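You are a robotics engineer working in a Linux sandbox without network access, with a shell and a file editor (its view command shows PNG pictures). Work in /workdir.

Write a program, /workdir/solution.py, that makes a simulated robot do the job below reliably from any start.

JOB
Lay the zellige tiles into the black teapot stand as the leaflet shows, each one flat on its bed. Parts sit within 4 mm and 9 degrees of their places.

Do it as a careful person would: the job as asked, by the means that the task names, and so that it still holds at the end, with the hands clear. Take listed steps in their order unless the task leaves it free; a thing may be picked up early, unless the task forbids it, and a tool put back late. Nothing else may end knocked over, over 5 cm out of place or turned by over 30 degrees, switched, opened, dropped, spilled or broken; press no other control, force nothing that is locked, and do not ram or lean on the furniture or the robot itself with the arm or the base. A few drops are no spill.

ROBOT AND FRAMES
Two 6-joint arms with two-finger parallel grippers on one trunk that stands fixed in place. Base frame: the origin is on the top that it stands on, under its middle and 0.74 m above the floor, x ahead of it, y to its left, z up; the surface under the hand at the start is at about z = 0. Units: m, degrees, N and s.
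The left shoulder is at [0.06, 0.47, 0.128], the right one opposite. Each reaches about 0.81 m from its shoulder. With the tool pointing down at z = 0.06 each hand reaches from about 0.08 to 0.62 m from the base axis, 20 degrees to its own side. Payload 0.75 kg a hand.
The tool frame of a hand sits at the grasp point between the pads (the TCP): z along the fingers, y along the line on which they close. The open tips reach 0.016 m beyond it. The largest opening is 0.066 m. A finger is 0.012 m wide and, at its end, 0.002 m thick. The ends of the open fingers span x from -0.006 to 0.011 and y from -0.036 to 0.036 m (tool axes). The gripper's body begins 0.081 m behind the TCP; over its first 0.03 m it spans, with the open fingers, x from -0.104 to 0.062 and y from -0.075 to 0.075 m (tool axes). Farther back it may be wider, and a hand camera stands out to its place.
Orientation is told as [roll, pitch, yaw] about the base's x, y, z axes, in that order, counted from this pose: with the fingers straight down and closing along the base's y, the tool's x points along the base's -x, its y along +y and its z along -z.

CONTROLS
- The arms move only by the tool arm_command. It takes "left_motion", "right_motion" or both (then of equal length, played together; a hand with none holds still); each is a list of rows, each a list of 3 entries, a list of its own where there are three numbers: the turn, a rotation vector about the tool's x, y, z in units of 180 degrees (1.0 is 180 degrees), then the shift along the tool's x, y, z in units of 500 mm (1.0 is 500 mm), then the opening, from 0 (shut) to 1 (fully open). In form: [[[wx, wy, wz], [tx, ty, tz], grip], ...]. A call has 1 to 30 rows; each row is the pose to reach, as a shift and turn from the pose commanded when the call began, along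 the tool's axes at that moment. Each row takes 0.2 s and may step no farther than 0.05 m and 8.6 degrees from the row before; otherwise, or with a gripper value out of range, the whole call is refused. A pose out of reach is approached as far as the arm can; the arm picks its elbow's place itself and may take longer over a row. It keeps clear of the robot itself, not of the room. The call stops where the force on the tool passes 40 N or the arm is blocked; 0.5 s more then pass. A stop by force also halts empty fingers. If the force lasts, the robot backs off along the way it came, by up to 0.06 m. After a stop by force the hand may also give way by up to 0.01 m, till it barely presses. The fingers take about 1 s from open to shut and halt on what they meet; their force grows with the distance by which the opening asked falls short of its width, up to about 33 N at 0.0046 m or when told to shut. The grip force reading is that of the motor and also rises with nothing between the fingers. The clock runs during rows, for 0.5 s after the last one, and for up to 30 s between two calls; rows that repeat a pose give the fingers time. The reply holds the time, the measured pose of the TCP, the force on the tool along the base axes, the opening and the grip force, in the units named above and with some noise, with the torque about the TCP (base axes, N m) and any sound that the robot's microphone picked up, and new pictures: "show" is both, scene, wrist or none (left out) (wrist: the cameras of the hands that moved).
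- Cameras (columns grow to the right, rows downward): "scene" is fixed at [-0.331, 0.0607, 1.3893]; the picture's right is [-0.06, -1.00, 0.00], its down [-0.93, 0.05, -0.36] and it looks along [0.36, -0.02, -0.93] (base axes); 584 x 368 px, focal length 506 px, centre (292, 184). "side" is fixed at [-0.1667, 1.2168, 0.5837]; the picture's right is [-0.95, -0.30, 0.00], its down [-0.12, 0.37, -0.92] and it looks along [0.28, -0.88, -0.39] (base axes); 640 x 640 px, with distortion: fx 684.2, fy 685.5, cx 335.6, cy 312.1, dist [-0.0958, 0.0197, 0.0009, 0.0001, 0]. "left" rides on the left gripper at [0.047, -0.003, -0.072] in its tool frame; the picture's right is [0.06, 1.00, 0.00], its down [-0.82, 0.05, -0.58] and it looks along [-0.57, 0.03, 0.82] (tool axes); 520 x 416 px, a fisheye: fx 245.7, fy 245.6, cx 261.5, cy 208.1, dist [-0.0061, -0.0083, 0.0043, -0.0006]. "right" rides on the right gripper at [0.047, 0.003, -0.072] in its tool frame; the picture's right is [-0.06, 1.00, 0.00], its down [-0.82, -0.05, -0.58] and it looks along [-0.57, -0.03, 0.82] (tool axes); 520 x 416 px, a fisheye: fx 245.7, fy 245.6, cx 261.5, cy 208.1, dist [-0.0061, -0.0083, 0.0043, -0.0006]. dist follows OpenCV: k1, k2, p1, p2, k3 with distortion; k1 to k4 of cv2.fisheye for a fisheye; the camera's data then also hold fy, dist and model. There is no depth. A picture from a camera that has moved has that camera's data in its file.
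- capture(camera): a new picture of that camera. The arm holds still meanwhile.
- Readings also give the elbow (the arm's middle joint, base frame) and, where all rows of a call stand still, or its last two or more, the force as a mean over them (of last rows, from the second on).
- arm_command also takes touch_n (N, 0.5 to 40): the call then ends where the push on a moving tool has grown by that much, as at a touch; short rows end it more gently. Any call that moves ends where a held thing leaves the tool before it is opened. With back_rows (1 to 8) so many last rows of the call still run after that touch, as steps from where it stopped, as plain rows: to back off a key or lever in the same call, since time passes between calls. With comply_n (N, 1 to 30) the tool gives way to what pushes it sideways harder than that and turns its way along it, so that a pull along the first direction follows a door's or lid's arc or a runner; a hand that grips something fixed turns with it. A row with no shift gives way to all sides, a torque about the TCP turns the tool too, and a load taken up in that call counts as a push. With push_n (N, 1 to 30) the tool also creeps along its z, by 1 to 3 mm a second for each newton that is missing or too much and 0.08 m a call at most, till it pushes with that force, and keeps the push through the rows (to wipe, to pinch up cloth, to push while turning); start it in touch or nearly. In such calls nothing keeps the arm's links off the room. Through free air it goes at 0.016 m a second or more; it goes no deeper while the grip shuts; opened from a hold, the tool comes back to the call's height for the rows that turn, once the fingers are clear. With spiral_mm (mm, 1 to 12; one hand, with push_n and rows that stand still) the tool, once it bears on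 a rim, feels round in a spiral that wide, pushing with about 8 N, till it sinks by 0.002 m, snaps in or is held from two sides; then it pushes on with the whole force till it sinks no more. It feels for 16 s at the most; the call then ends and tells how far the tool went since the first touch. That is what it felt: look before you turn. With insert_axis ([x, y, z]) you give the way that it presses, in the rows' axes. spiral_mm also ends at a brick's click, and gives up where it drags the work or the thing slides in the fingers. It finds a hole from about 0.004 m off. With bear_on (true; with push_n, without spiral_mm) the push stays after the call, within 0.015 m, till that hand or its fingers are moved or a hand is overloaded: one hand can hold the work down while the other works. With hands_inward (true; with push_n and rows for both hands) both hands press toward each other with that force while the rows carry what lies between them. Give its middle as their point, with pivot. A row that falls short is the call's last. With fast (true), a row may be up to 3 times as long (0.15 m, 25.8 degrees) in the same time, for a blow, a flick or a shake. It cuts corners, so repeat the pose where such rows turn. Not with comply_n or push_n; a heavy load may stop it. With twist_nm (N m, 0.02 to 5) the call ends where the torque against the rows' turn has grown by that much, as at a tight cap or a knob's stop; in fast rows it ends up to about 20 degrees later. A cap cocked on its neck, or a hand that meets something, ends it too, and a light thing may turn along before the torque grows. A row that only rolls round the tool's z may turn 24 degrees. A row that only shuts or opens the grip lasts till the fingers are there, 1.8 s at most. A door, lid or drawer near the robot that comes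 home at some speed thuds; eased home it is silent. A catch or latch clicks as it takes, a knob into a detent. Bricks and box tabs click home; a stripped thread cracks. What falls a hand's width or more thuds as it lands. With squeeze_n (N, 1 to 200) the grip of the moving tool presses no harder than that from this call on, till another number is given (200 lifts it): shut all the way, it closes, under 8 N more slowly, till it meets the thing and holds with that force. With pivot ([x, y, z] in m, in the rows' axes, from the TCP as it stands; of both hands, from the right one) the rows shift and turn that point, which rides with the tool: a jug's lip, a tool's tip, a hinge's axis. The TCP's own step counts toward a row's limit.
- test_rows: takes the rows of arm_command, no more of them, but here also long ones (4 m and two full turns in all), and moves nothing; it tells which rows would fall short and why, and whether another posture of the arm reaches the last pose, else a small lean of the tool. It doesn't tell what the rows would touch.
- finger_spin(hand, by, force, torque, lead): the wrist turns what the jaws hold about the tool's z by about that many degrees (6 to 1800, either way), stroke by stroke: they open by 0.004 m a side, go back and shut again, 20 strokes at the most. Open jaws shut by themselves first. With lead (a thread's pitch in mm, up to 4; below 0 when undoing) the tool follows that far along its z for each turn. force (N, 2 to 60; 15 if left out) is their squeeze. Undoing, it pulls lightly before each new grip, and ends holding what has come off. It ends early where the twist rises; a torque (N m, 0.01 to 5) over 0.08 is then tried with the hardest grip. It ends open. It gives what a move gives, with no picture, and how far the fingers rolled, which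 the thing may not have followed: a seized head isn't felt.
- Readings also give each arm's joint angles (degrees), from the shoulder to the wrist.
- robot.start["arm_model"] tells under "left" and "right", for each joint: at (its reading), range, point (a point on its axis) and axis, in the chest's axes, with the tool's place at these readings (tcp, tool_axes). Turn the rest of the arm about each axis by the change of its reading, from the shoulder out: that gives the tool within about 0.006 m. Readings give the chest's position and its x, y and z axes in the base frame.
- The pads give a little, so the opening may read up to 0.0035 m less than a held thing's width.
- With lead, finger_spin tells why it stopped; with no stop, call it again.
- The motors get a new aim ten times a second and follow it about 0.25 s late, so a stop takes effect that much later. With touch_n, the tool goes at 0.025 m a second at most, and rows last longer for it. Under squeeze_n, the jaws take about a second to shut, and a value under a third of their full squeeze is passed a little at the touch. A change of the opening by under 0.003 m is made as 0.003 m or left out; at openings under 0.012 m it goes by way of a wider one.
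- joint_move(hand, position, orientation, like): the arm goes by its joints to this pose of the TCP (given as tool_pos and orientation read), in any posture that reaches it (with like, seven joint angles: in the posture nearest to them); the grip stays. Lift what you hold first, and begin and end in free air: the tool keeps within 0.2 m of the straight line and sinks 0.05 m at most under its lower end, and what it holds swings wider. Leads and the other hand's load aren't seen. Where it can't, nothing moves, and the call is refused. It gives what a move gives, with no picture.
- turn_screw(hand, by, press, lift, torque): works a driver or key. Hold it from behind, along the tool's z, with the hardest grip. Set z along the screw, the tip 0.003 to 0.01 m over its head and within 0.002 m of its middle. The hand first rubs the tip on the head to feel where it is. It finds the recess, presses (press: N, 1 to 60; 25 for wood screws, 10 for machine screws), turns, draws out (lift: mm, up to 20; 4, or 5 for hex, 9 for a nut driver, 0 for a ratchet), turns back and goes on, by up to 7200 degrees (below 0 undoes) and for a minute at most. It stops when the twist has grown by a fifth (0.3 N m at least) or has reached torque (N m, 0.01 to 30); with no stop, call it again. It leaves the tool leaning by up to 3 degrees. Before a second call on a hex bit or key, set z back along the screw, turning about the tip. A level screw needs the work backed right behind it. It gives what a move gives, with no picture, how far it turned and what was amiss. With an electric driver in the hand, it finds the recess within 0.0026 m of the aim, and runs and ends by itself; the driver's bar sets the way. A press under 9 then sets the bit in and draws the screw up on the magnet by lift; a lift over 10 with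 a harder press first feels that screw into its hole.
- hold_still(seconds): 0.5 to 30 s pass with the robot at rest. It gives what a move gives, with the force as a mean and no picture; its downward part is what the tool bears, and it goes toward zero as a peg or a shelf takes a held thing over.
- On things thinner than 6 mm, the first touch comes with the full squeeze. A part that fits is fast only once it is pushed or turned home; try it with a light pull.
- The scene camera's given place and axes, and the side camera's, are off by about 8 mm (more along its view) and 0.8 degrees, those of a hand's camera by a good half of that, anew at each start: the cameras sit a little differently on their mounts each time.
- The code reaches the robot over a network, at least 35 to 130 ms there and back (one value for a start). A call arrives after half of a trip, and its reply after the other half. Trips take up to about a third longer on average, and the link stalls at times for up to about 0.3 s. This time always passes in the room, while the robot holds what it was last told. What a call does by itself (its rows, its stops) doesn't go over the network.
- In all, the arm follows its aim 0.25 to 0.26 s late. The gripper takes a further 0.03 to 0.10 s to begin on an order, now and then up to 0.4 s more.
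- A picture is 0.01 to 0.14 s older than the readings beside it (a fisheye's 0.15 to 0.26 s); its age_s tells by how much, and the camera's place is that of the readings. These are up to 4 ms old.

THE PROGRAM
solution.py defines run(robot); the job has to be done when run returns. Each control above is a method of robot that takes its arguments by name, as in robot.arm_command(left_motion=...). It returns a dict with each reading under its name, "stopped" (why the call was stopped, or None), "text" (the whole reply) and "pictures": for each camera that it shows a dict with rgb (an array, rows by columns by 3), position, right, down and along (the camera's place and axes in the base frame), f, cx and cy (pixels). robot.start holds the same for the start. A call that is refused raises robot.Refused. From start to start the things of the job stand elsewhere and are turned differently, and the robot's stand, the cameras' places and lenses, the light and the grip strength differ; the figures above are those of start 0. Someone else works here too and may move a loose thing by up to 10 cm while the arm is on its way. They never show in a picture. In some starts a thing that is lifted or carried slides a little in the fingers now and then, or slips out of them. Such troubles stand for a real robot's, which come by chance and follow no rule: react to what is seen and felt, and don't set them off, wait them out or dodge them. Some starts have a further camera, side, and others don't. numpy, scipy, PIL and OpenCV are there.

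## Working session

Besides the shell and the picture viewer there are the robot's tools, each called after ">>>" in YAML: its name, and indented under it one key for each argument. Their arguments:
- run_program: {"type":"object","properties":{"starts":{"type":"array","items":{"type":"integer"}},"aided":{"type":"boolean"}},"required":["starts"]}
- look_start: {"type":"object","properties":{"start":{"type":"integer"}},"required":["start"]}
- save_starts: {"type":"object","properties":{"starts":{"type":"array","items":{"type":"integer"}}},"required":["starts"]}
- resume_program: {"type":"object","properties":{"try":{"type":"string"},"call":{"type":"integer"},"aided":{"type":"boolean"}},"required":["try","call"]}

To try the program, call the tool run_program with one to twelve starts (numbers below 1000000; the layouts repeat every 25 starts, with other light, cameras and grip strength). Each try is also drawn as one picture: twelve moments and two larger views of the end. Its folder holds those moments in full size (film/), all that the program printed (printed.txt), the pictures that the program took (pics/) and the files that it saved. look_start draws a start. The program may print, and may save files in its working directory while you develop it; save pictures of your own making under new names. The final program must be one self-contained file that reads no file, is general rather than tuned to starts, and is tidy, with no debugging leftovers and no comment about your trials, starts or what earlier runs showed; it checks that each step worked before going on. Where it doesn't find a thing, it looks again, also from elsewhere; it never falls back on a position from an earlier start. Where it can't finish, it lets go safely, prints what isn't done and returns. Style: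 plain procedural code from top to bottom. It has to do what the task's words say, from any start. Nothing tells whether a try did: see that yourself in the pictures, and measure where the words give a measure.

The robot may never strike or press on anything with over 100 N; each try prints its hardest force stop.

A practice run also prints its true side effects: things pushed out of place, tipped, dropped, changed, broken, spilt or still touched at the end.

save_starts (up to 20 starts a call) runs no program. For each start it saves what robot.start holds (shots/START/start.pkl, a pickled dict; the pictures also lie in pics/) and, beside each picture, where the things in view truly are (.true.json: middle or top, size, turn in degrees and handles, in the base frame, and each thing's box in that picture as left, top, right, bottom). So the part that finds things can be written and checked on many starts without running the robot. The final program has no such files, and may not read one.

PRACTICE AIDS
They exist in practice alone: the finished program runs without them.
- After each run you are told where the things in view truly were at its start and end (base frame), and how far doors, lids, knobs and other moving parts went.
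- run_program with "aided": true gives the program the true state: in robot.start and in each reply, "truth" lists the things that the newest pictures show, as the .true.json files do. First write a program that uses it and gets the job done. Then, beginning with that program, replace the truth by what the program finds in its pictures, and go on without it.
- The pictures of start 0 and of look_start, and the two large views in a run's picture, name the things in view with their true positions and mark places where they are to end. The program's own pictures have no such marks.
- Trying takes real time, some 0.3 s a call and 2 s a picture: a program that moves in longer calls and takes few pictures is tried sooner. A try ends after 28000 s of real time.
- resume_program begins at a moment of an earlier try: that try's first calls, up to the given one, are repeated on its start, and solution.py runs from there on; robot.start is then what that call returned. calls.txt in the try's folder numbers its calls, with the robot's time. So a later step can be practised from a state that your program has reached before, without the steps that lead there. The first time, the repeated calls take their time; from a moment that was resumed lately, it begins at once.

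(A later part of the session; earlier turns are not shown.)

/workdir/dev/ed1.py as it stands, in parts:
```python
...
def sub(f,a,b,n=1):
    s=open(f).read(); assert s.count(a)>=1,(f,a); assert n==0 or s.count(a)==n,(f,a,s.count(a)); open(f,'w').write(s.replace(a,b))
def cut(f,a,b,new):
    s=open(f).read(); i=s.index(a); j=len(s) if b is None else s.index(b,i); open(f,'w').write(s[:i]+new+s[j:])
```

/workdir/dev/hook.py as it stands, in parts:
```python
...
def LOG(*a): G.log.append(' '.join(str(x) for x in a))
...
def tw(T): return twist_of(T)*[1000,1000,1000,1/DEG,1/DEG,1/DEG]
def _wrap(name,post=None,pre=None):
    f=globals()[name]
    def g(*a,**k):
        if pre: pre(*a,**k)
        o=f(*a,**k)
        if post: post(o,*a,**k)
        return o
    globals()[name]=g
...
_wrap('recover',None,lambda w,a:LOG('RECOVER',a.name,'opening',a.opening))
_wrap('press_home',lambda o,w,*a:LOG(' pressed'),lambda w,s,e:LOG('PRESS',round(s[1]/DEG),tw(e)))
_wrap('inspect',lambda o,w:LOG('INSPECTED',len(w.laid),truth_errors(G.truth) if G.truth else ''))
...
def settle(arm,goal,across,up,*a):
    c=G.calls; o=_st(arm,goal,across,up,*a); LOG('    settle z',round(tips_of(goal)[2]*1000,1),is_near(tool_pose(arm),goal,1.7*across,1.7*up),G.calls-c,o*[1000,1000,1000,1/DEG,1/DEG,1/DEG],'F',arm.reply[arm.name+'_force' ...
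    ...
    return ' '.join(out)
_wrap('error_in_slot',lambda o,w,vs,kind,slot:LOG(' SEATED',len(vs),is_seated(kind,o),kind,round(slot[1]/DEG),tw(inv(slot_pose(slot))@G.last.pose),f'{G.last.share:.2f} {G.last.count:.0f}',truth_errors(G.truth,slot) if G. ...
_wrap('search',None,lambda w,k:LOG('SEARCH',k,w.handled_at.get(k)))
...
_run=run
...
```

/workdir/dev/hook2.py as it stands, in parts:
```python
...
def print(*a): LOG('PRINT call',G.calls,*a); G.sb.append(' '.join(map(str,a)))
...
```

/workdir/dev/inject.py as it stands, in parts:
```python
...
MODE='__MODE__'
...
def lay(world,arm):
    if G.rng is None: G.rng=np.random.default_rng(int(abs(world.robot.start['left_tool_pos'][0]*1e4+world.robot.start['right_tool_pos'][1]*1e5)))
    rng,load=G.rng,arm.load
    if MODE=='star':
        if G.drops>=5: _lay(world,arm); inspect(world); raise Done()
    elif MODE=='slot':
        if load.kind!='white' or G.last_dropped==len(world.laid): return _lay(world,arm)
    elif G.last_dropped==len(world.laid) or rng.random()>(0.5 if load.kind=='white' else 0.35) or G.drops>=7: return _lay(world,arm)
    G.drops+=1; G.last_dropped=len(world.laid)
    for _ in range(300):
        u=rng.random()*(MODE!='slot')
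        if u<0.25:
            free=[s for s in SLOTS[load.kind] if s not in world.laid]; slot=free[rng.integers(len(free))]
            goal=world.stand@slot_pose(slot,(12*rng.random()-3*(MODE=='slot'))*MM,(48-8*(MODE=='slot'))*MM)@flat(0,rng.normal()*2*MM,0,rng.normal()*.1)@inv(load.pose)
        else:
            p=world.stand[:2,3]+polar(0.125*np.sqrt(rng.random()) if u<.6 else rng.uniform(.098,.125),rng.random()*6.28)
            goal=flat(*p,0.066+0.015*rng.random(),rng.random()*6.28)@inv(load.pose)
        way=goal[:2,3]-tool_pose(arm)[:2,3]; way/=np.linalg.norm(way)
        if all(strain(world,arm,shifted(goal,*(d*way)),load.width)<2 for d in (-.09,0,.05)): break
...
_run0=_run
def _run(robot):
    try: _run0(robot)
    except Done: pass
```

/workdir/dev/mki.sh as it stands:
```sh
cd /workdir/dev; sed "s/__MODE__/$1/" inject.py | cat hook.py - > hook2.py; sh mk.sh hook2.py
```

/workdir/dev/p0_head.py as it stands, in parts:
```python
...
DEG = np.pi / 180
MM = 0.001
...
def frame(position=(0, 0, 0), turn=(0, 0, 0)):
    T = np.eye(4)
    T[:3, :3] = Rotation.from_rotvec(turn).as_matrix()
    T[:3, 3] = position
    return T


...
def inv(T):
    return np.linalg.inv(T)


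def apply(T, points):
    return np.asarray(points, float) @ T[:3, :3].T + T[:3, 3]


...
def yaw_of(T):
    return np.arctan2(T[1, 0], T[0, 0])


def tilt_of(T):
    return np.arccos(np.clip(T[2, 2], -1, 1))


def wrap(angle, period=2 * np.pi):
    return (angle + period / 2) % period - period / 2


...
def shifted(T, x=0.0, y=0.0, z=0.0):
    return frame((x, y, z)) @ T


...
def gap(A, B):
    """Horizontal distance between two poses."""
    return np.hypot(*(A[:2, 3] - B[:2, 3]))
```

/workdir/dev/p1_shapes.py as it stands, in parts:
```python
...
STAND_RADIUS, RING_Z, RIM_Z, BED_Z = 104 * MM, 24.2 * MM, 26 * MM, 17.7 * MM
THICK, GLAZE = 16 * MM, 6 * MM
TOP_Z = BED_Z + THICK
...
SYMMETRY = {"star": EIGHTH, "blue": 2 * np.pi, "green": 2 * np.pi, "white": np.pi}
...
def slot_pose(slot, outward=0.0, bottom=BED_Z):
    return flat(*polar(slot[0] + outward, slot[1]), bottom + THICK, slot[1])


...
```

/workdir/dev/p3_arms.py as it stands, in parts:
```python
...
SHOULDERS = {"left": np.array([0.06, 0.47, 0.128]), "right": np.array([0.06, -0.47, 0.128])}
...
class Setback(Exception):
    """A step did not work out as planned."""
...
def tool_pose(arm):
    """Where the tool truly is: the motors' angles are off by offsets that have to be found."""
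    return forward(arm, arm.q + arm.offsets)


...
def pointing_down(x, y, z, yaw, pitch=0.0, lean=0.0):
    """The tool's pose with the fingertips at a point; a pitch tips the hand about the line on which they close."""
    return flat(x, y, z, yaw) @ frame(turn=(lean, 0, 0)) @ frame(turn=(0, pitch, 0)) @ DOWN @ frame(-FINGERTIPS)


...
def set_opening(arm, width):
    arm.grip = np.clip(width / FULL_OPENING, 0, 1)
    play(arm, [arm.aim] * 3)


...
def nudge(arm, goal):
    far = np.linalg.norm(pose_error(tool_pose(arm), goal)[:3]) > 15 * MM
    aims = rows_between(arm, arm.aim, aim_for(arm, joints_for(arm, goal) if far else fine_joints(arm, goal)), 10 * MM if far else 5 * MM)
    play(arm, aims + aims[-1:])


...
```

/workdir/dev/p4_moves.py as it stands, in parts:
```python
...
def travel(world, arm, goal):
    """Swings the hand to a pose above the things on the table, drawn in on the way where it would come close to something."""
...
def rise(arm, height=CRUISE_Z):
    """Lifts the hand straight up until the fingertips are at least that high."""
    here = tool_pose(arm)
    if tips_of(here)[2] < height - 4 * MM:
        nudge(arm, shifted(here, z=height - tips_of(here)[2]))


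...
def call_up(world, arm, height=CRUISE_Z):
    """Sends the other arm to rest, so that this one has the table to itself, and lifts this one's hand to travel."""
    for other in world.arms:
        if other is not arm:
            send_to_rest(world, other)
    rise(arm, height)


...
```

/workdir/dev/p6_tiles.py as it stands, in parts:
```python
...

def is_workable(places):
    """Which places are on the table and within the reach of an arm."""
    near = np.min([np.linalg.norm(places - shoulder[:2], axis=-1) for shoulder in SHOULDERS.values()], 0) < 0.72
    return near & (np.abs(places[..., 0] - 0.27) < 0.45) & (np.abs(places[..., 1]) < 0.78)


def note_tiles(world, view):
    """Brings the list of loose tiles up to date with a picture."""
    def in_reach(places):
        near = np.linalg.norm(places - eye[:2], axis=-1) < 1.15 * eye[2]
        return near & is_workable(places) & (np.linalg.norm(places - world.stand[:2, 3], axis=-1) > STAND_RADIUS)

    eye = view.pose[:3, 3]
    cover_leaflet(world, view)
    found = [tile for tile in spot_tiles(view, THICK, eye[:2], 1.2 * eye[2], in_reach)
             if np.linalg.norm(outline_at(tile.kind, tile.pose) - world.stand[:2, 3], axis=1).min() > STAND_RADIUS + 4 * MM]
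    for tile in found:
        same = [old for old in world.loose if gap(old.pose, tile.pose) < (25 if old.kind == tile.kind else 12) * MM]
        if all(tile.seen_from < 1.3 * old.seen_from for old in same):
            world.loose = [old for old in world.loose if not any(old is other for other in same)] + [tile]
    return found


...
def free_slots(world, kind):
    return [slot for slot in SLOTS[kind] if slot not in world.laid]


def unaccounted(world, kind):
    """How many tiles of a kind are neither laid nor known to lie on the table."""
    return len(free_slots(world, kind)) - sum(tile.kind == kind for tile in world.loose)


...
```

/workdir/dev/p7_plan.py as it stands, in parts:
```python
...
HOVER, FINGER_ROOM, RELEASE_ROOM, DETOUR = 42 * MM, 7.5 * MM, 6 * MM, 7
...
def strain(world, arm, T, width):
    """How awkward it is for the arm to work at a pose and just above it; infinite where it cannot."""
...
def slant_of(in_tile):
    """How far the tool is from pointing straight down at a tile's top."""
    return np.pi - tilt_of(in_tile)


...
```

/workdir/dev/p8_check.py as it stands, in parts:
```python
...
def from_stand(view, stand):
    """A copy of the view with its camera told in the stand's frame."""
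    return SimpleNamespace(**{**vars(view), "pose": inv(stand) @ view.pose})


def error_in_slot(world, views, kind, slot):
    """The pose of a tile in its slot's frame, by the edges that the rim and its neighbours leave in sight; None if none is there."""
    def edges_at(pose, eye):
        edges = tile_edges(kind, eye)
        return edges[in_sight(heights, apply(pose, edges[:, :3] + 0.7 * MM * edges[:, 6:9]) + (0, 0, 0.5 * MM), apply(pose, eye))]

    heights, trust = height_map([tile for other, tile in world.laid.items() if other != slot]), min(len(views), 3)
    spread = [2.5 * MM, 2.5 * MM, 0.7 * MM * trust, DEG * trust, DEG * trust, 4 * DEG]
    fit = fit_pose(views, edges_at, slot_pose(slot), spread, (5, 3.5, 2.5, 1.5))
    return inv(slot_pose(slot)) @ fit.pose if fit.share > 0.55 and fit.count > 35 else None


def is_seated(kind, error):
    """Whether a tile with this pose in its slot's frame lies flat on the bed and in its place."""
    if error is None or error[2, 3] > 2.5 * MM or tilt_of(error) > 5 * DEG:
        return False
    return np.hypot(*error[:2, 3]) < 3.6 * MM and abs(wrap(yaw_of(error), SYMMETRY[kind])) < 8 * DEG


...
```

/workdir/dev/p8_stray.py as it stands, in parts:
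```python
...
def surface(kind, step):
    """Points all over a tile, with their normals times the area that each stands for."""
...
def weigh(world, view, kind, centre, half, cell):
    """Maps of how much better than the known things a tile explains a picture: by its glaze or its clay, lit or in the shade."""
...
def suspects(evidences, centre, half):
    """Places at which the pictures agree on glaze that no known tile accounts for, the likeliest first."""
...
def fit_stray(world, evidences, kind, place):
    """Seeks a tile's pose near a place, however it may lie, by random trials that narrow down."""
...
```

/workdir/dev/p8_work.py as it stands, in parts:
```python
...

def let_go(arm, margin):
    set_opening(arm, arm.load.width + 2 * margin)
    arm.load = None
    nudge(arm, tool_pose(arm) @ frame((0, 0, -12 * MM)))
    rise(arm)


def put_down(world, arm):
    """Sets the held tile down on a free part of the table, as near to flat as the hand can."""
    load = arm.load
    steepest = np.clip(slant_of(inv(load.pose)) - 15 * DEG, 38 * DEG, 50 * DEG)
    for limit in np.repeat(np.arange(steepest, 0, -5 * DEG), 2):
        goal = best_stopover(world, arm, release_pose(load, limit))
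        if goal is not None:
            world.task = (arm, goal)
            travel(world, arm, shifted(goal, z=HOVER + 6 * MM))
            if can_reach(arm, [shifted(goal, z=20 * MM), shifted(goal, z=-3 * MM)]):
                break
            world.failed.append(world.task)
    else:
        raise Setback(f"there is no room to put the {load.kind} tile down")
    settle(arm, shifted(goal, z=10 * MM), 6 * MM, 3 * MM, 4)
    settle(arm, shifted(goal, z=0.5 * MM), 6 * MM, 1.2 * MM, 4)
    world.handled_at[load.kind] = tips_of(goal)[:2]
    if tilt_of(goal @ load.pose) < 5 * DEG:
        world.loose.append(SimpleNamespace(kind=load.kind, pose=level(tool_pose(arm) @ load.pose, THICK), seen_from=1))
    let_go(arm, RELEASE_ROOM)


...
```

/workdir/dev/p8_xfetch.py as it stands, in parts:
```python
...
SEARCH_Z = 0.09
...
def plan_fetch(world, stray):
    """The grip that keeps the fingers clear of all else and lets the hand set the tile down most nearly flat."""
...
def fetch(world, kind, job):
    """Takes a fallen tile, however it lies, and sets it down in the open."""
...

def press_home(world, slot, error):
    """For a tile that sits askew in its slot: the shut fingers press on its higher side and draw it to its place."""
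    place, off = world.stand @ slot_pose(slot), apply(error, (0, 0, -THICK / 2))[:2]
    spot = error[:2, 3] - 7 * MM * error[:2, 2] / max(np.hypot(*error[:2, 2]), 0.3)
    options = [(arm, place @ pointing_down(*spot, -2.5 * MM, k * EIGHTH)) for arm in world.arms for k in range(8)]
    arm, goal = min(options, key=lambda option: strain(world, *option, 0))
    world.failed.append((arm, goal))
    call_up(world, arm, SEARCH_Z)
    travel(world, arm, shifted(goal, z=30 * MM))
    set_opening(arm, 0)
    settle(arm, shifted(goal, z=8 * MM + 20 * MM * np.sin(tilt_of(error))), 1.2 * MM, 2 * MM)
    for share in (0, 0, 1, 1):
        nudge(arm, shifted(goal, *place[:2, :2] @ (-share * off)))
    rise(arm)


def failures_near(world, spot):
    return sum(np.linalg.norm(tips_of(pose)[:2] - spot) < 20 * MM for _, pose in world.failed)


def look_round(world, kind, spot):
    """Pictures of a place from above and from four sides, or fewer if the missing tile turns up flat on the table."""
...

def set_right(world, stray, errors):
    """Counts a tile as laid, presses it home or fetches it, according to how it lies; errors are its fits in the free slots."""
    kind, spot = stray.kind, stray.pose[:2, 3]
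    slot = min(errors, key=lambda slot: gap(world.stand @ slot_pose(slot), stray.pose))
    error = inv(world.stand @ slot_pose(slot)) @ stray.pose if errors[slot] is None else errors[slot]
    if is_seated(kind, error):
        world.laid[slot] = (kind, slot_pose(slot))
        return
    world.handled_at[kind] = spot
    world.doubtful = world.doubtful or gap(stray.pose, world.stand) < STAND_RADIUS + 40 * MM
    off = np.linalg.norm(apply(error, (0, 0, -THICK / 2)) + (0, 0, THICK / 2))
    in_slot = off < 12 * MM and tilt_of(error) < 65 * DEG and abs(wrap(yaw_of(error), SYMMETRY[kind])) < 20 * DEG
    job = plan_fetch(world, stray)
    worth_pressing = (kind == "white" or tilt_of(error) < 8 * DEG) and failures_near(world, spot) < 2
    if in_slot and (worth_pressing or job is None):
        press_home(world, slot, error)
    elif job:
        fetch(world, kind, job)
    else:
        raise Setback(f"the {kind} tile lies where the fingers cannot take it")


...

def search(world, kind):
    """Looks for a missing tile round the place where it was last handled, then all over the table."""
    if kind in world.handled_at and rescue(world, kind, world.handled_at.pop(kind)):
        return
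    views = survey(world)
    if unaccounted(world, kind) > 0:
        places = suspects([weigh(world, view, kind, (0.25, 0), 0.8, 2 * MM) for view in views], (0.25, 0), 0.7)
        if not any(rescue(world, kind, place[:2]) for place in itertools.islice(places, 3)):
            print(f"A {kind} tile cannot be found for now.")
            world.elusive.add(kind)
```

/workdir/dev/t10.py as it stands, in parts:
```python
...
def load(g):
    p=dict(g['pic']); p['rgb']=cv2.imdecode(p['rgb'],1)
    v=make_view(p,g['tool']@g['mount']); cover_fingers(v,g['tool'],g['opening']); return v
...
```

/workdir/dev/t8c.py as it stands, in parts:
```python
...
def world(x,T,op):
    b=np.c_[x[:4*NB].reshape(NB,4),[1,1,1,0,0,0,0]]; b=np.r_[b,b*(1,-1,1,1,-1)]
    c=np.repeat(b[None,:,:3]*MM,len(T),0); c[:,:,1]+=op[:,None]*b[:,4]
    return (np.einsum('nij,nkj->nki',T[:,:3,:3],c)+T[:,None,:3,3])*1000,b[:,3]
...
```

```bash
cd /workdir/dev; grep -h "SEATED 1 True white.* 0.\(58\|61\) " ../runs/026*/log.txt; cat > e.py <<'EOF'
from ed1 import *
sub('p8_check.py','def error_in_slot(world, views, kind, slot):','def error_in_slot(world, views, kind, slot, least_share=0.7):')
sub('p8_check.py','fit.share > 0.55 and fit.count > 35','fit.share > least_share and fit.count > 35')
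cut('p6_tiles.py','def is_workable','def note_tiles','''def is_workable(places):
    """Which places are on the table, beside the robot's own feet and within the reach of an arm."""
    from_shoulder = np.min([np.linalg.norm(places - shoulder[:2], axis=-1) for shoulder in SHOULDERS.values()], 0)
    beside_robot = (from_shoulder > 0.105) & (np.linalg.norm(places, axis=-1) > 65 * MM)
    return beside_robot & (from_shoulder < 0.72) & (np.abs(places[..., 0] - 0.27) < 0.45) & (np.abs(places[..., 1]) < 0.78)


''')
cut('p8_work.py','def let_go','def put_down','''def let_go(arm, margin):
    """Opens the fingers and draws them back; a slanted hand far enough to be out from under the tile before it rises."""
    set_opening(arm, arm.load.width + 2 * margin)
    arm.load = None
    nudge(arm, tool_pose(arm) @ frame((0, 0, -12 * MM - 30 * MM * np.sin(slant_of(tool_pose(arm))))))
    rise(arm)


''')
f='p8_xfetch.py'
cut(f,'def press_home','def failures_near','''def drag(world, kind, pose, end, top=None):
    """The shut fingers press on a tile and draw it along until they are over a place, where its top is to be at a height."""
    start = apply(pose, (0, 0, 0 if tilt_of(pose) < 65 * DEG else -THICK / 2))[:2]
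    points = apply(pose, surface(kind, 2 * MM)[0])
    height = points[np.linalg.norm(points[:, :2] - start, axis=1) < 4 * MM, 2].max()
    options = [(arm, pointing_down(*start, height, yaw_of(pose) + k * np.pi / 2)) for arm in world.arms for k in range(4)]
    arm, touch = min(options, key=lambda option: strain(world, *option, 0))
    if strain(world, arm, touch, 0) == np.inf:
        raise Setback(f"the {kind} tile lies where no hand can get at it")
    world.failed.append((arm, touch))
    call_up(world, arm, SEARCH_Z)
    travel(world, arm, shifted(touch, z=HOVER))
    set_opening(arm, 0)
    settle(arm, shifted(touch, z=points[:, 2].max() - height + 3 * MM), 1.2 * MM, 2 * MM)
    for share in (0, 0, 0.5, 1, 1):
        nudge(arm, shifted(touch, *share * (end - start), share * ((top or height) - height) - 2.5 * MM))
    rise(arm)


def way_out(world, spot):
    """The direction away from the nearest of the things on the table."""
    things = [(world.stand[:2, 3], STAND_RADIUS)] + [(tile.pose[:2, 3], 20 * MM) for tile in world.loose]
    middle, _ = min(things, key=lambda thing: np.linalg.norm(spot - thing[0]) - thing[1])
    return (spot - middle) / np.linalg.norm(spot - middle)


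''')
cut(f,'def set_right','def search','''def set_right(world, views, stray):
    """Counts a tile as laid, presses it home, fetches it or drags it out of a tight spot, according to how it lies."""
    kind, pose, spot = stray.kind, stray.pose, stray.pose[:2, 3]
    slot = min(free_slots(world, kind), key=lambda slot: gap(world.stand @ slot_pose(slot), pose))
    place = world.stand @ slot_pose(slot)
    error = inv(place) @ pose
    off = np.linalg.norm(apply(error, (0, 0, -THICK / 2)) + (0, 0, THICK / 2))
    in_slot = off < 12 * MM and tilt_of(error) < 65 * DEG and abs(wrap(yaw_of(error), SYMMETRY[kind])) < 20 * DEG
    by_edges = error_in_slot(world, views, kind, slot, 0.5) if in_slot and tilt_of(error) < 15 * DEG else None
    pose = pose if by_edges is None else place @ by_edges
    if is_seated(kind, inv(place) @ pose):
        world.laid[slot] = (kind, slot_pose(slot))
        return
    world.handled_at[kind] = spot
    world.doubtful = world.doubtful or gap(pose, world.stand) < STAND_RADIUS + 40 * MM
    job = plan_fetch(world, stray)
    worth_pressing = (kind == "white" or tilt_of(pose) < 8 * DEG) and failures_near(world, spot) < 2
    if in_slot and (worth_pressing or job is None):
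        uphill = -pose[:2, 2] / max(np.hypot(*pose[:2, 2]), 0.3)
        drag(world, kind, pose, place[:2, 3] + 3 * MM * uphill, TOP_Z)
    elif job:
        fetch(world, kind, job)
    else:
        drag(world, kind, pose, spot + 25 * MM * way_out(world, spot))


def rescue(world, kind, spot, follow=True):
    """Looks for a missing tile round a place and deals with it; tells whether it was found."""
    views = look_round(world, kind, spot)
    if unaccounted(world, kind) <= 0:
        return True
    on_stand = [from_stand(view, world.stand) for view in views]
    seated = [slot for slot in free_slots(world, kind) if is_seated(kind, error_in_slot(world, on_stand, kind, slot))]
    if seated:
        world.laid.update({slot: (kind, slot_pose(slot)) for slot in seated})
        world.handled_at[kind] = spot
        return True
    evidences = [weigh(world, view, kind, spot, 0.22, MM) for view in views]
    strays = [fit_stray(world, evidences, kind, place) for place in itertools.islice(suspects(evidences, spot, 0.12), 3)]
    stray = max(strays, key=lambda stray: max(stray.score, 0) * stray.share * is_workable(stray.pose[:2, 3]))
    if stray.score < 3e-4 or stray.share < (0.05 if stray.score > 6e-4 else 0.3) or not is_workable(stray.pose[:2, 3]):
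        return False
    if follow and np.linalg.norm(stray.pose[:2, 3] - spot) > 45 * MM:
        return rescue(world, kind, stray.pose[:2, 3], False)
    set_right(world, on_stand, stray)
    return True


''')
sub('hook.py',"_wrap('press_home',lambda o,w,*a:LOG(' pressed'),lambda w,s,e:LOG('PRESS',round(s[1]/DEG),tw(e)))","_wrap('drag',None,lambda w,k,p,e,t=None:LOG('PRESS','home' if t else 'out',(e-p[:2,3])*1000))")
sub('hook.py',"lambda o,w,vs,kind,slot:LOG(' SEATED'","lambda o,w,vs,kind,slot,*a:LOG(' SEATED'")
sub('inject.py',"    elif MODE=='slot':","    elif MODE in('slot','white'):")
sub('inject.py',"rng.random()*(MODE!='slot')","rng.random()*(MODE!='slot' and rng.random()>.3)")
sub('inject.py',"def _run(robot):","PATIENCE=600\ndef _run(robot):")
EOF
python e.py; sh mki.sh white
```

```text
 SEATED 1 True white 270 [-0.2  0.2 -0.2  0.  -0.  -1.8] 0.58 54 d(1.5,0.0,0d,z25,t0)
 SEATED 1 True white 225 [-1.7  0.4 -0.2 -0.1  0.   0.2] 0.61 58 d(0.2,1.7,-0d,z25,t0)
```

>>> run_program:
  starts: [31,34,36,42,52,58]
  aided: true

```text
start 31: the program ran to its end; ended at 1351 s after 871 calls; force stops 0; side effects: none; picture: runs/027_start31/film.png
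truly, at the start (base frame, m): teapot stand middle [0.29, -0.104, 0.013], turned -91.0 degrees; star tile middle [0.094, -0.18, 0.008], turned 38.0 degrees; petal tile middle [0.287, 0.292, 0.008], turned 104.0 degrees; diamond tile middle [0.116, 0.142, 0.008], turned 78.0 degrees; diamond tile middle [0.466, 0.291, 0.008], turned 115.0 degrees; petal tile middle [0.279, 0.095, 0.008], turned -85.0 degrees; diamond tile middle [0.262, -0.467, 0.008], turned -32.0 degrees; diamond tile middle [0.169, -0.265, 0.008], turned 139.0 degrees; diamond tile middle [0.445, -0.111, 0.008], turned 15.0 degrees; petal tile middle [0.441, -0.48, 0.008], turned -98.0 degrees; diamond tile middle [0.401, 0.187, 0.008], turned 172.0 degrees; petal tile middle [0.104, 0.327, 0.008], turned 108.0 degrees; diamond tile middle [0.354, -0.288, 0.008], turned 148.0 degrees; diamond tile middle [0.103, -0.313, 0.008], turned 94.0 degrees; petal tile middle [0.22, -0.585, 0.008], turned -58.0 degrees; petal tile middle [0.258, -0.32, 0.008], turned 127.0 degrees
truly, at the end (base frame, m): teapot stand middle [0.29, -0.104, 0.013], turned -91.0 degrees; star tile middle [0.286, -0.105, 0.025], turned -1.0 degrees; petal tile middle [0.271, -0.061, 0.025], turned 112.0 degrees; diamond tile middle [0.116, 0.142, 0.008], turned 78.0 degrees; diamond tile middle [0.466, 0.291, 0.008], turned 115.0 degrees; petal tile middle [0.245, -0.085, 0.025], turned 156.0 degrees; diamond tile middle [0.262, -0.467, 0.008], turned -32.0 degrees; diamond tile middle [0.347, -0.107, 0.025], turned 180.0 degrees; diamond tile middle [0.107, -0.06, 0.008], turned 45.0 degrees; petal tile middle [0.27, -0.148, 0.025], turned -113.0 degrees; diamond tile middle [0.401, 0.187, 0.008], turned 172.0 degrees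; petal tile middle [0.305, -0.148, 0.025], turned -60.0 degrees; diamond tile middle [0.249, -0.144, 0.025], turned -136.0 degrees; diamond tile middle [0.103, -0.313, 0.008], turned 94.0 degrees; petal tile middle [0.305, -0.06, 0.025], turned 61.0 degrees; petal tile middle [0.331, -0.09, 0.025], turned 15.0 degrees
laid 9 cpu 100 setbacks 7

start 34: the program ran to its end; ended at 1537 s after 966 calls; force stops 0; side effects: none; picture: runs/027_start34/film.png
truly, at the start (base frame, m): teapot stand middle [0.285, 0.1, 0.013], turned -90.0 degrees; star tile middle [0.144, -0.149, 0.008], turned 141.0 degrees; petal tile middle [0.378, 0.601, 0.008], turned -104.0 degrees; diamond tile middle [0.127, 0.161, 0.008], turned -41.0 degrees; diamond tile middle [0.308, 0.248, 0.008], turned -131.0 degrees; petal tile middle [0.387, 0.269, 0.008], turned -140.0 degrees; diamond tile middle [0.332, -0.364, 0.008], turned 164.0 degrees; diamond tile middle [0.464, 0.183, 0.008], turned -16.0 degrees; diamond tile middle [0.131, 0.303, 0.008], turned -56.0 degrees; petal tile middle [0.244, -0.087, 0.008], turned -118.0 degrees; diamond tile middle [0.565, 0.45, 0.008], turned -98.0 degrees; petal tile middle [0.417, 0.347, 0.008], turned -167.0 degrees; diamond tile middle [0.35, -0.046, 0.008], turned -9.0 degrees; diamond tile middle [0.26, -0.269, 0.008], turned 86.0 degrees; petal tile middle [0.087, -0.243, 0.008], turned 138.0 degrees; petal tile middle [0.333, -0.287, 0.008], turned -147.0 degrees
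truly, at the end (base frame, m): teapot stand middle [0.285, 0.099, 0.013], turned -90.0 degrees; star tile middle [0.286, 0.1, 0.025], turned 135.0 degrees; petal tile middle [0.241, 0.082, 0.025], turned -158.0 degrees; diamond tile middle [0.348, 0.098, 0.028], turned -170.0 degrees; diamond tile middle [0.2, -0.055, 0.008], turned 91.0 degrees; petal tile middle [0.242, 0.119, 0.025], turned 157.0 degrees; diamond tile middle [0.285, 0.04, 0.025], turned -89.0 degrees; diamond tile middle [0.464, 0.183, 0.008], turned -16.0 degrees; diamond tile middle [0.328, 0.056, 0.025], turned 134.0 degrees; petal tile middle [0.266, 0.055, 0.025], turned -113.0 degrees; diamond tile middle [0.565, 0.45, 0.008], turned -98.0 degrees; petal tile middle [0.268, 0.142, 0.025], turned 113.0 degrees; diamond tile middle [0.35, -0.046, 0.008], turned -9.0 degrees; diamond tile middle [0.26, -0.269, 0.008], turned 86.0 degrees; petal tile middle [0.303, 0.143, 0.025], turned 67.0 degrees; petal tile middle [0.328, 0.117, 0.025], turned 21.0 degrees
laid 11 cpu 116 setbacks 5

start 36: the program ran to its end; ended at 1859 s after 1312 calls; force stops 0; side effects: none; picture: runs/027_start36/film.png
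truly, at the start (base frame, m): teapot stand middle [0.31, -0.029, 0.013], turned -95.0 degrees; star tile middle [0.444, -0.214, 0.008], turned -172.0 degrees; petal tile middle [0.299, 0.231, 0.008], turned -130.0 degrees; diamond tile middle [0.404, 0.328, 0.008], turned -32.0 degrees; diamond tile middle [0.142, -0.041, 0.008], turned -125.0 degrees; petal tile middle [0.267, 0.435, 0.008], turned -65.0 degrees; diamond tile middle [0.575, -0.323, 0.008], turned -147.0 degrees; diamond tile middle [0.043, -0.17, 0.008], turned 167.0 degrees; diamond tile middle [0.31, 0.371, 0.008], turned 23.0 degrees; petal tile middle [0.204, -0.189, 0.008], turned 174.0 degrees; diamond tile middle [0.454, 0.145, 0.008], turned -73.0 degrees; petal tile middle [0.454, 0.483, 0.008], turned -145.0 degrees; diamond tile middle [0.408, -0.398, 0.008], turned -10.0 degrees; diamond tile middle [0.123, -0.244, 0.008], turned 31.0 degrees; petal tile middle [0.32, -0.368, 0.008], turned -85.0 degrees; petal tile middle [0.287, -0.204, 0.008], turned -83.0 degrees
truly, at the end (base frame, m): teapot stand middle [0.31, -0.028, 0.013], turned -95.0 degrees; star tile middle [0.309, -0.027, 0.025], turned 175.0 degrees; petal tile middle [0.355, -0.014, 0.025], turned 18.0 degrees; diamond tile middle [0.314, 0.029, 0.025], turned -95.0 degrees; diamond tile middle [0.266, -0.066, 0.025], turned -139.0 degrees; petal tile middle [0.267, -0.005, 0.025], turned 156.0 degrees; diamond tile middle [0.347, -0.074, 0.025], turned -48.0 degrees; diamond tile middle [0.305, -0.088, 0.025], turned 86.0 degrees; diamond tile middle [0.271, 0.017, 0.025], turned 131.0 degrees; petal tile middle [0.352, -0.049, 0.025], turned -25.0 degrees; diamond tile middle [0.354, 0.009, 0.025], turned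 41.0 degrees; petal tile middle [0.295, 0.017, 0.025], turned 107.0 degrees; diamond tile middle [0.253, -0.025, 0.025], turned 176.0 degrees; diamond tile middle [0.368, -0.032, 0.025], turned -5.0 degrees; petal tile middle [0.287, -0.071, 0.025], turned -116.0 degrees; petal tile middle [0.265, -0.044, 0.025], turned -162.0 degrees
laid 17 cpu 115 setbacks 11

start 42: the program ran to its end; ended at 1457 s after 875 calls; force stops 0; side effects: none; picture: runs/027_start42/film.png
truly, at the start (base frame, m): teapot stand middle [0.286, -0.106, 0.013], turned -90.0 degrees; star tile middle [0.237, -0.541, 0.008], turned 38.0 degrees; petal tile middle [0.484, 0.27, 0.008], turned 144.0 degrees; diamond tile middle [0.347, -0.281, 0.008], turned -103.0 degrees; diamond tile middle [0.246, 0.053, 0.008], turned 130.0 degrees; petal tile middle [0.366, 0.405, 0.008], turned 53.0 degrees; diamond tile middle [0.522, -0.425, 0.008], turned 114.0 degrees; diamond tile middle [0.106, -0.099, 0.008], turned 5.0 degrees; diamond tile middle [0.235, 0.135, 0.008], turned -40.0 degrees; petal tile middle [0.225, -0.259, 0.008], turned 174.0 degrees; diamond tile middle [0.342, 0.08, 0.008], turned 32.0 degrees; petal tile middle [0.275, 0.354, 0.008], turned -10.0 degrees; diamond tile middle [0.425, -0.034, 0.008], turned -108.0 degrees; diamond tile middle [0.456, -0.24, 0.008], turned -167.0 degrees; petal tile middle [0.375, -0.535, 0.008], turned -19.0 degrees; petal tile middle [0.243, -0.453, 0.008], turned -126.0 degrees
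truly, at the end (base frame, m): 
laid 10 cpu 121 setbacks 5

start 52: the program ran to its end; ended at 1202 s after 793 calls; force stops 0; side effects: none; picture: runs/027_start52/film.png
truly, at the start (base frame, m): teapot stand middle [0.285, 0.0, 0.013], turned -90.0 degrees; star tile middle [0.276, -0.221, 0.008], turned 91.0 degrees; petal tile middle [0.298, 0.162, 0.008], turned 24.0 degrees; diamond tile middle [0.168, -0.141, 0.008], turned -8.0 degrees; diamond tile middle [0.199, 0.322, 0.008], turned -31.0 degrees; petal tile middle [0.179, 0.145, 0.008], turned 50.0 degrees; diamond tile middle [0.432, -0.436, 0.008], turned -158.0 degrees; diamond tile middle [0.228, -0.33, 0.008], turned -127.0 degrees; diamond tile middle [0.338, 0.364, 0.008], turned 74.0 degrees; petal tile middle [0.092, -0.102, 0.008], turned -69.0 degrees; diamond tile middle [0.432, -0.007, 0.008], turned -132.0 degrees; petal tile middle [0.16, 0.241, 0.008], turned -154.0 degrees; diamond tile middle [0.388, -0.206, 0.008], turned -68.0 degrees; diamond tile middle [0.294, -0.348, 0.008], turned -113.0 degrees; petal tile middle [0.354, -0.135, 0.008], turned -16.0 degrees; petal tile middle [0.323, -0.505, 0.008], turned -150.0 degrees
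truly, at the end (base frame, m): teapot stand middle [0.285, 0.0, 0.013], turned -90.0 degrees; star tile middle [0.285, 0.0, 0.025], turned 135.0 degrees; petal tile middle [0.329, 0.019, 0.025], turned 22.0 degrees; diamond tile middle [0.168, -0.141, 0.008], turned -8.0 degrees; diamond tile middle [0.199, 0.322, 0.008], turned -31.0 degrees; petal tile middle [0.241, 0.018, 0.025], turned 157.0 degrees; diamond tile middle [0.432, -0.436, 0.008], turned -158.0 degrees; diamond tile middle [0.228, -0.33, 0.008], turned -127.0 degrees; diamond tile middle [0.319, 0.179, 0.01], turned 120.0 degrees; petal tile middle [0.268, -0.044, 0.025], turned -112.0 degrees; diamond tile middle [0.432, -0.007, 0.008], turned -132.0 degrees; petal tile middle [0.267, 0.043, 0.025], turned 112.0 degrees; diamond tile middle [0.388, -0.206, 0.008], turned -68.0 degrees; diamond tile middle [0.294, -0.348, 0.008], turned -113.0 degrees; petal tile middle [0.328, -0.017, 0.025], turned -23.0 degrees; petal tile middle [0.242, -0.018, 0.025], turned -158.0 degrees
laid 9 cpu 96 setbacks 2

start 58: the program ran to its end; ended at 2347 s after 1593 calls; force stops 0; side effects: none; picture: runs/027_start58/film.png
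truly, at the start (base frame, m): teapot stand middle [0.285, -0.1, 0.013], turned -90.0 degrees; star tile middle [0.233, -0.443, 0.008], turned 175.0 degrees; petal tile middle [0.062, 0.247, 0.008], turned 136.0 degrees; diamond tile middle [0.34, 0.104, 0.008], turned 173.0 degrees; diamond tile middle [0.262, -0.278, 0.008], turned 58.0 degrees; petal tile middle [0.225, 0.084, 0.008], turned 174.0 degrees; diamond tile middle [0.195, -0.332, 0.008], turned -97.0 degrees; diamond tile middle [0.476, -0.484, 0.008], turned -172.0 degrees; diamond tile middle [0.475, 0.162, 0.008], turned -101.0 degrees; petal tile middle [0.191, -0.565, 0.008], turned -114.0 degrees; diamond tile middle [0.284, 0.166, 0.008], turned -76.0 degrees; petal tile middle [0.189, 0.149, 0.008], turned -168.0 degrees; diamond tile middle [0.245, -0.349, 0.008], turned 98.0 degrees; diamond tile middle [0.042, -0.321, 0.008], turned -82.0 degrees; petal tile middle [0.442, -0.268, 0.008], turned -152.0 degrees; petal tile middle [0.435, -0.326, 0.008], turned -172.0 degrees
truly, at the end (base frame, m): teapot stand middle [0.285, -0.1, 0.013], turned -90.0 degrees; star tile middle [0.284, -0.1, 0.025], turned -136.0 degrees; petal tile middle [0.268, -0.055, 0.025], turned 112.0 degrees; diamond tile middle [0.226, 0.001, 0.008], turned 48.0 degrees; diamond tile middle [0.343, -0.101, 0.025], turned 0.0 degrees; petal tile middle [0.241, -0.084, 0.025], turned 157.0 degrees; diamond tile middle [0.285, -0.041, 0.025], turned -90.0 degrees; diamond tile middle [0.285, -0.158, 0.025], turned -92.0 degrees; diamond tile middle [0.312, -0.27, 0.008], turned -1.0 degrees; petal tile middle [0.326, -0.118, 0.025], turned -23.0 degrees; diamond tile middle [0.326, -0.06, 0.025], turned -136.0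 degrees; petal tile middle [0.302, -0.142, 0.025], turned -70.0 degrees; diamond tile middle [0.243, -0.141, 0.025], turned -134.0 degrees; diamond tile middle [0.243, -0.06, 0.025], turned 135.0 degrees; petal tile middle [0.268, -0.143, 0.025], turned -113.0 degrees; petal tile middle [0.329, -0.082, 0.025], turned 22.0 degrees
laid 14 cpu 157 setbacks 16
```

```bash
cd /workdir/dev; cat > ev.sh <<'EOF'
python ev.py "$@" | sed 's/Setback: the //; s/white tile//; s/  */ /g; s/| p[0-9]* r[0-9]* t[0-9]* [0-9/.]* ([^)]*) | /| /g' | awk '{l=$0; k=l; gsub(/[-0-9.]+/,"",k); if(k==p1||k==p2){n++; if(n>4) next} else n=0; p2=p1; p1=k; print substr(l,1,520)}'
EOF
sh ev.sh '027_*'
```

```text
== 027_start31

 !c190 blue tile is not where it was.
 !c347 green tile is not where it was.
 !c385 green tile does not seem to be seated.
INJ white r 98
INJ white r 55 | p118 r54 t44 2575/0.78 (T45 e0) F[13.5 w 20 tool 0 slant 42] PRESS home [ 0.7 -6.3] | p124 r47 t43 2080/0.68 (T43 e1) F[None] PRESS out [25. 1.3] | p130 r47 t41 2061/0.68 (T42 e2) F[None] PRESS out [25. 1.2] | p136 r48 t47 1957/0.66 (T46 e1) F[None] PRESS home [ 5.4 -6.2] | p148 r102 t1 2888/0.75 (T0 e1) F[0.1 w 20 tool 1 slant 0] o18.4 | p157 r45 t1 3698/0.83 (T6 e22) F[0.6 w 22 tool 0 slant 1] PRESS home [5.2 3.5] | p181 r46 t2 3552/0.81 (T0 e0) F[5.5 w 22 tool 18 slant 17] PRESS home [ 3.6 -4.1]
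 !c868 fingers did not close on the blue tile.
 !c871 Not done; tiles that are not laid: 1 blue, 7 white
== 027_start34

 !c122 blue tile is not where it was.
INJ white r 66 | p99 r53 t2 2915/0.87 (T0 e1) F[0.2 w 20 tool 2 slant 0] o18.6
INJ white r 63
INJ white r 64 | p129 r62 t28 2287/0.70 (T38 e1) F[None] PRESS home [-0.3 -5.5] | p135 r63 t29 2360/0.71 (T40 e1) F[None] PRESS home [-0.7 -5.9] | p141 r61 t30 2304/0.70 (T40 e1) F[None] PRESS home [ 0.1 -6.1] | p147 r61 t40 2132/0.63 (T46 e1) F[None] PRESS home [ 1.1 -7. ] | p153 r61 t27 2349/0.70 (T37 e1) F[None] PRESS home [-0.3 -6.1] | p159 r63 t30 2347/0.71 (T41 e1) F[None] PRESS home [-1. -5.7] | p165 r61 t25 2379/0.71 (T37 e1) F[None] PRESS home [-0. -5.7] | p171 r62 t28 2318/0.71 (T37 e0) F[None] PRESS home
 !c966 Not done; tiles that are not laid: 6 white
== 027_start36

INJ white r 80 | p89 r93 t0 3073/0.85 (T0 e1) F[0.1 w 20 tool 0 slant 0] o18.4
INJ white r 66 | p113 r80 t1 2885/0.80 (T0 e1) F[0.0 w 20 tool 1 slant 1] o18.4
INJ white r 101
INJ white r 65 | p150 r92 t90 3817/0.78 (T90 e1) F[11.9 w 52 tool 36 slant 60] o49.6
INJ white r 99 | p169 r98 t1 2363/0.80 (T0 e1)
INJ white r 64 | p199 r114 t89 1756/0.63 (T90 e3) F[13.8 w 20 tool 39 slant 53] o18.4
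 !c981 does not seem to be seated.
INJ white r 67 | p234 r97 t1 2654/0.72 (T0 e1) F[0.2 w 20 tool 1 slant 1] o18.4
 !c1207 does not go down into its slot.
 !c1274 is not where it was.
 !c1312 All tiles are laid and seated.
== 027_start42

INJ white r 116 | p92 r303 t60 1710/0.60 (T0 e116)
INJ white r 72 | p132 r82 t90 3886/0.85 (T90 e1) F[28.1 w 16 tool 0 slant 90] o14.9 | p138 r197 t83 2939/0.89 (T90 e3) F[28.6 w 16 tool 7 slant 90] o14.9 | p144 r187 t83 2609/0.91 (T90 e3) F[28.5 w 16 tool 7 slant 90] o14.9 | p150 r183 t83 2576/0.91 (T90 e4) F[28.5 w 16 tool 7 slant 90] o14.9 | p156 r185 t83 2570/0.91 (T90 e3) F[28.5 w 16 tool 7 slant 90] o14.9 | p162 r188 t60 2658/0.86 (T75 e3) F[6.4 w 20 tool 28 slant 31]
 !c757 fingers did not close on the . | p168 r301 t62 1434/0.54 | p174 r361 t60 2542/0.88 | p194 r623 t60 1429/0.74 F[20.4 w 20 tool 46 slant 53]
 !c873 left arm has no clear way.
 !c875 Not done; tiles that are not laid: 7 white
== 027_start52

INJ white r 117 | p95 r152 t85 2062/0.60 (T90 e1) F[28.4 w 16 tool 5 slant 90] o15.0 | p101 r184 t87 2539/0.81 (T90 e1) F[28.2 w 16 tool 3 slant 90] o15.0 | p107 r185 t89 2539/0.82 (T90 e1) F[28.1 w 16 tool 1 slant 90] o15.0 | p113 r186 t84 2478/0.76 (T90 e2) F[29.0 w 16 tool 0 slant 90] o15.0 | p119 r177 t88 2255/0.76 (T90 e1) F[28.2 w 16 tool 2 slant 90] o15.0 | p125 r188 t89 2307/0.76 (T90 e1) F[28.1 w 16 tool 1 slant 90] o15.0 | p131 r184 t89 2222/0.72 (T90 e0) F[28.0 w 16 tool 1 slant 90] o15.0 | p137 r188 t89
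 !c793 Not done; tiles that are not laid: 8 white
== 027_start58

 !c84 right arm did not get there: SLIP
 !c358 right arm has no clear way.
 !c363 right arm has no clear way.
INJ white r 107 | p92 r94 t2 3145/0.82 (T0 e1)
INJ white r 73
 !c549 is not where it was.
INJ white r 124
 !c652 sits badly in the fingers.
INJ white r 111 | p158 r94 t1 2505/0.71 (T0 e1) F[0.1 w 20 tool 1 slant 1] o18.7
INJ white r 115 | p188 r95 t90 3345/0.67 (T90 e2) F[22.6 w 20 tool 35 slant 72] o19.0
INJ white r 66 | p231 r85 t2 2777/0.82 (T0 e2) F[0.2 w 20 tool 2 slant 1] o18.7
 !c1152 is not where it was. | p266 r170 t86 1952/0.64 (T90 e2) F[28.3 w 16 tool 4 slant 90] o15.1 | p285 r48 t1 3749/0.79 (T0 e1)
 !c1275 is not where it was.
 !c1294 is not where it was. | p297 r176 t88 2601/0.90 (T90 e1) F[28.3 w 16 tool 2 slant 90] o15.0 | p303 r176 t84 2524/0.86 (T90 e2) F[28.5 w 16 tool 6 slant 90] o15.0 | p309 r175 t64 2504/0.87 (T75 e1) F[12.8 w 20 tool 22 slant 57] o18.8 | p315 r175 t0 3152/0.90 (T0 e2) F[0.0 w 20 tool 0 slant 0] o18.6
INJ white r 17 | p324 r18 t4 2915/0.88 (T0 e1) F[0.6 w 20 tool 3 slant 3] o18.7 | p339 r137 t77 225/0.32 (T0 e30)
 !c1593 Not done; tiles that are not laid: 1 blue, 2 white
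```

```bash
cd /workdir/dev; grep -h "stopover" ../runs/027_start52/log.txt | tail -7 | cut -c1-100; grep -B7 -A14 "green tile does not seem" ../runs/027_start31/log.txt | grep -v "NOTE" | cut -c1-130 | head -40; grep -B3 -A3 "no clear way" ../runs/027_start58/log.txt | cut -c1-220
```

```text
 stopover (array([321.4, 180.6,  14.5]), 50, 40)
 stopover (array([321.4, 180.6,  14.5]), 50, 40)
 stopover (array([321.4, 180.7,  14.5]), 50, 40)
 stopover (array([321.4, 180.7,  14.5]), 50, 40)
 stopover (array([321.4, 180.6,  14.5]), 50, 40)
 stopover (array([321.4, 180.6,  14.5]), 50, 40)
 stopover (array([318.9, 177.5,  14.5]), 50, 40)
   stand d [-0.1 -0.1  0.2 -0.   0.   0.1] 0.57 276
    settle z 37.7 True 0 [ 0.7 -0.2  0.6  0.2  0.3  0. ] F [0.3, -0.6, 0.4]
    settle z 31.5 True 1 [ 0.7 -0.6  0.3 -0.2  1.   0.3] F [1.4, 2.1, 0.2]
    settle z 27.4 True 3 [ 1.  -0.3  0.8  0.8  0.5 -0.3] F [-4.6, -3.6, 0.7]
  pic 82 call 385 t=593 right tips [ 337.1 -125.8   60. ] open 66.0
   stand d [ 0.4 -0.  -0.1  0.4  0.5  0.1] 0.64 551
 SEATED 1 False green 337 [-0.4  0.1  0.2 -0.1 -0.  -1.2] 0.63 57 
PRINT call 385 Setback: the green tile does not seem to be seated.
RECOVER right opening 0.066
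  pic 83 call 392 t=603 right tips [ 294.5 -107.3  132.2] open 66.0
   look_at_stand [ 293.1 -106.2    0.     0.     0.    -0.9] 0.7 655
SEARCH green [ 0.3 -0.1]
 rescue green [ 336.1 -125.5]
  pic 84 call 395 t=605 right tips [ 337.5 -125.2  160.2] open 66.0
  pic 85 call 398 t=609 right tips [ 335.8 -125.1  159.8] open 66.0
  pic 86 call 401 t=612 right tips [327.8 -45.3  90.3] open 66.0
  pic 87 call 404 t=616 right tips [ 254.5 -134.5   91.6] open 66.0
  pic 88 call 407 t=621 right tips [ 345.5 -207.4   90.8] open 66.0
  pic 89 call 410 t=625 right tips [ 417.9 -117.2   89.3] open 66.0
 SEATED 6 True green 337 [ 1.4 -0.1 -0.3  0.4  0.7 -0.2] 0.89 342 
 rescue -> True
  pic 90 call 415 t=635 right tips [ 291.2 -109.5  135.5] open 66.0
  NOTE call 356 right hand would fall short row 19 (row 19: the arm would meet the robot's body; short by 0.006 m and 2.0 degrees; no clear posture reaches the last pose from here; it 
  NOTE call 357 right hand would fall short row 23 (row 23: the arm would meet the robot's body; short by 0.006 m and 0.0 degrees; no clear posture reaches the last pose from here; it 
  NOTE call 358 right hand would fall short row 27 (row 27: the arm would meet the robot's body; short by 0.006 m and 0.0 degrees; no clear posture reaches the last pose from here; it 
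PRINT call 358 Setback: the right arm has no clear way.
PLAN green right cost 6.2 [ 199.2 -563.7   15.4] yaw -113 w 22 pitch 0 lean 0 direct True room 1
  NOTE call 359 right hand would fall short row 18 (row 18: the arm would meet the robot's body; short by 0.008 m and 2.0 degrees; no clear posture reaches the last pose from here; it 
  NOTE call 360 right hand would fall short row 19 (row 19: the arm would meet the robot's body; short by 0.006 m and 1.0 degrees; no clear posture reaches the last pose from here; it 
  NOTE call 361 right hand would fall short row 22 (row 22: the arm would meet the robot's body; short by 0.006 m and 1.0 degrees; no clear posture reaches the last pose from here; it 
  NOTE call 362 right hand would fall short row 26 (row 26: the arm would meet the robot's body; short by 0.005 m and 0.0 degrees; no clear posture reaches the last pose from here; it 
  NOTE call 363 right hand would fall short row 30 (row 30: the arm would meet the robot's body; short by 0.005 m and 0.0 degrees; no clear posture reaches the last pose from here; it 
PRINT call 363 Setback: the right arm has no clear way.
PLAN green right cost 11.6 [ 199.2 -563.7   15.4] yaw -113 w 44 pitch 10 lean 0 direct False room 17
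  pic 77 call 366 t=523 right tips [ 199.  -562.6   48.9] open 59.0
    settle z 23.9 True 1 [-0.3  0.9 -0.2  0.   0.2 -0.4] F [0.4, 1.1, 1.4]
```

```bash
cd /workdir/dev; grep -A12 "pic 101 " ../runs/027_start52/log.txt | grep -v "SEATED\|stray" | cut -c1-150;  grep -A22 "pic 101 " ../runs/027_start52/log.txt | tail -12 | cut -c1-150; n=$(grep "pic 102 " ../runs/027_start52/log.txt | awk '{print $4}'); sed -n "$((n-14)),$((n))p" ../runs/027_start52/calls.txt | tr '\n' ';'
```

```text
  pic 101 call 484 t=702 left tips [317.1  98.4  88.6] open 66.0
FETCH left cost 28.2 w 16 open 31 tool 3 slant 90 at [ 0.8 -1.8 -8. ]
   stray white [261.8 287.2  89.2] r 288 tilt 90 score 139 share 0.30 
FETCH left cost 28.2 w 16 open 31 tool 3 slant 90 at [ 0.8 -1.8 -8. ]
    settle z 28.9 True 1 [ 0.4 -0.9  0.   0.1  0.1 -0.2] F [1.2, 0.0, 2.4]
    settle z 16.0 True 2 [ 0.1 -0.1  0.8 -0.7 -0.1  0.1] F [3.4, -2.6, -2.9]
    settle z 7.0 True 1 [-0.1  1.5 -0.7  0.3  0.7  0.2] F [1.3, -0.6, 2.1]
 put_down opening 15.0
 stopover (array([321.4, 180.6,  14.5]), 50, 40)
    settle z 24.5 True 1 [ 0.5  0.6  1.7 -0.3 -0.   0.3] F [0.6, -0.3, 2.1]
    settle z 15.0 True 1 [ 1.   0.4  0.2 -0.2 -0.1  0. ] F [-0.6, -1.5, 2.1]
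 rescue -> True
SEARCH white [0.3 0.2]
 rescue white [321.4 180.6]
491 718.0 s arm_command;492 719.5 s arm_command;493 721.7 s arm_command;494 722.5 s test_rows;495 726.5 s arm_command;496 726.6 s test_rows;497 728.3 s arm_command;498 729.7 s arm_command;499 731.0 s arm_command;500 732.8 s arm_command;501 734.1 s arm_command;502 735.7 s arm_command;503 735.8 s test_rows;504 739.4 s arm_command;505 740.2 s arm_command;
```

```bash
cd /workdir/dev; cat > ../solution.py <<'EOF'
import numpy as np, cv2
def run(robot):
    ims=[]
    def go(rows,tag):
        r=robot.arm_command(left_motion=rows,show="both")
        t=[t for t in r['truth'] if 'diamond' in t['name'] and abs(t['centre'][0]-.32)+abs(t['centre'][1]-.18)<.05]
        print(tag,r['left_tool_pos'],r['left_orientation'],r['left_grip_width'],[(x['centre'],x['tilt'],x['size']) for x in t[:1]])
        ims.append(np.asarray(r['pictures']['left']['rgb'],np.uint8)[60:330,110:410,::-1])
    go([[[0,0,0],[0,0,0],0]],'held')
    go([[[0,0,0],[0,0,0],.32]]*3,'half')
    go([[[0,0,0],[0,0,0],.43]]*3,'open')
    for k in range(3): go([[[0,0,0],[0,0,-.022],.43]]*2,'back')
    cv2.imwrite('rel.png',cv2.resize(np.vstack([np.hstack(ims[:3]),np.hstack(ims[3:])]),None,fx=1.3,fy=1.3))
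EOF
```

```text
(no output)
```

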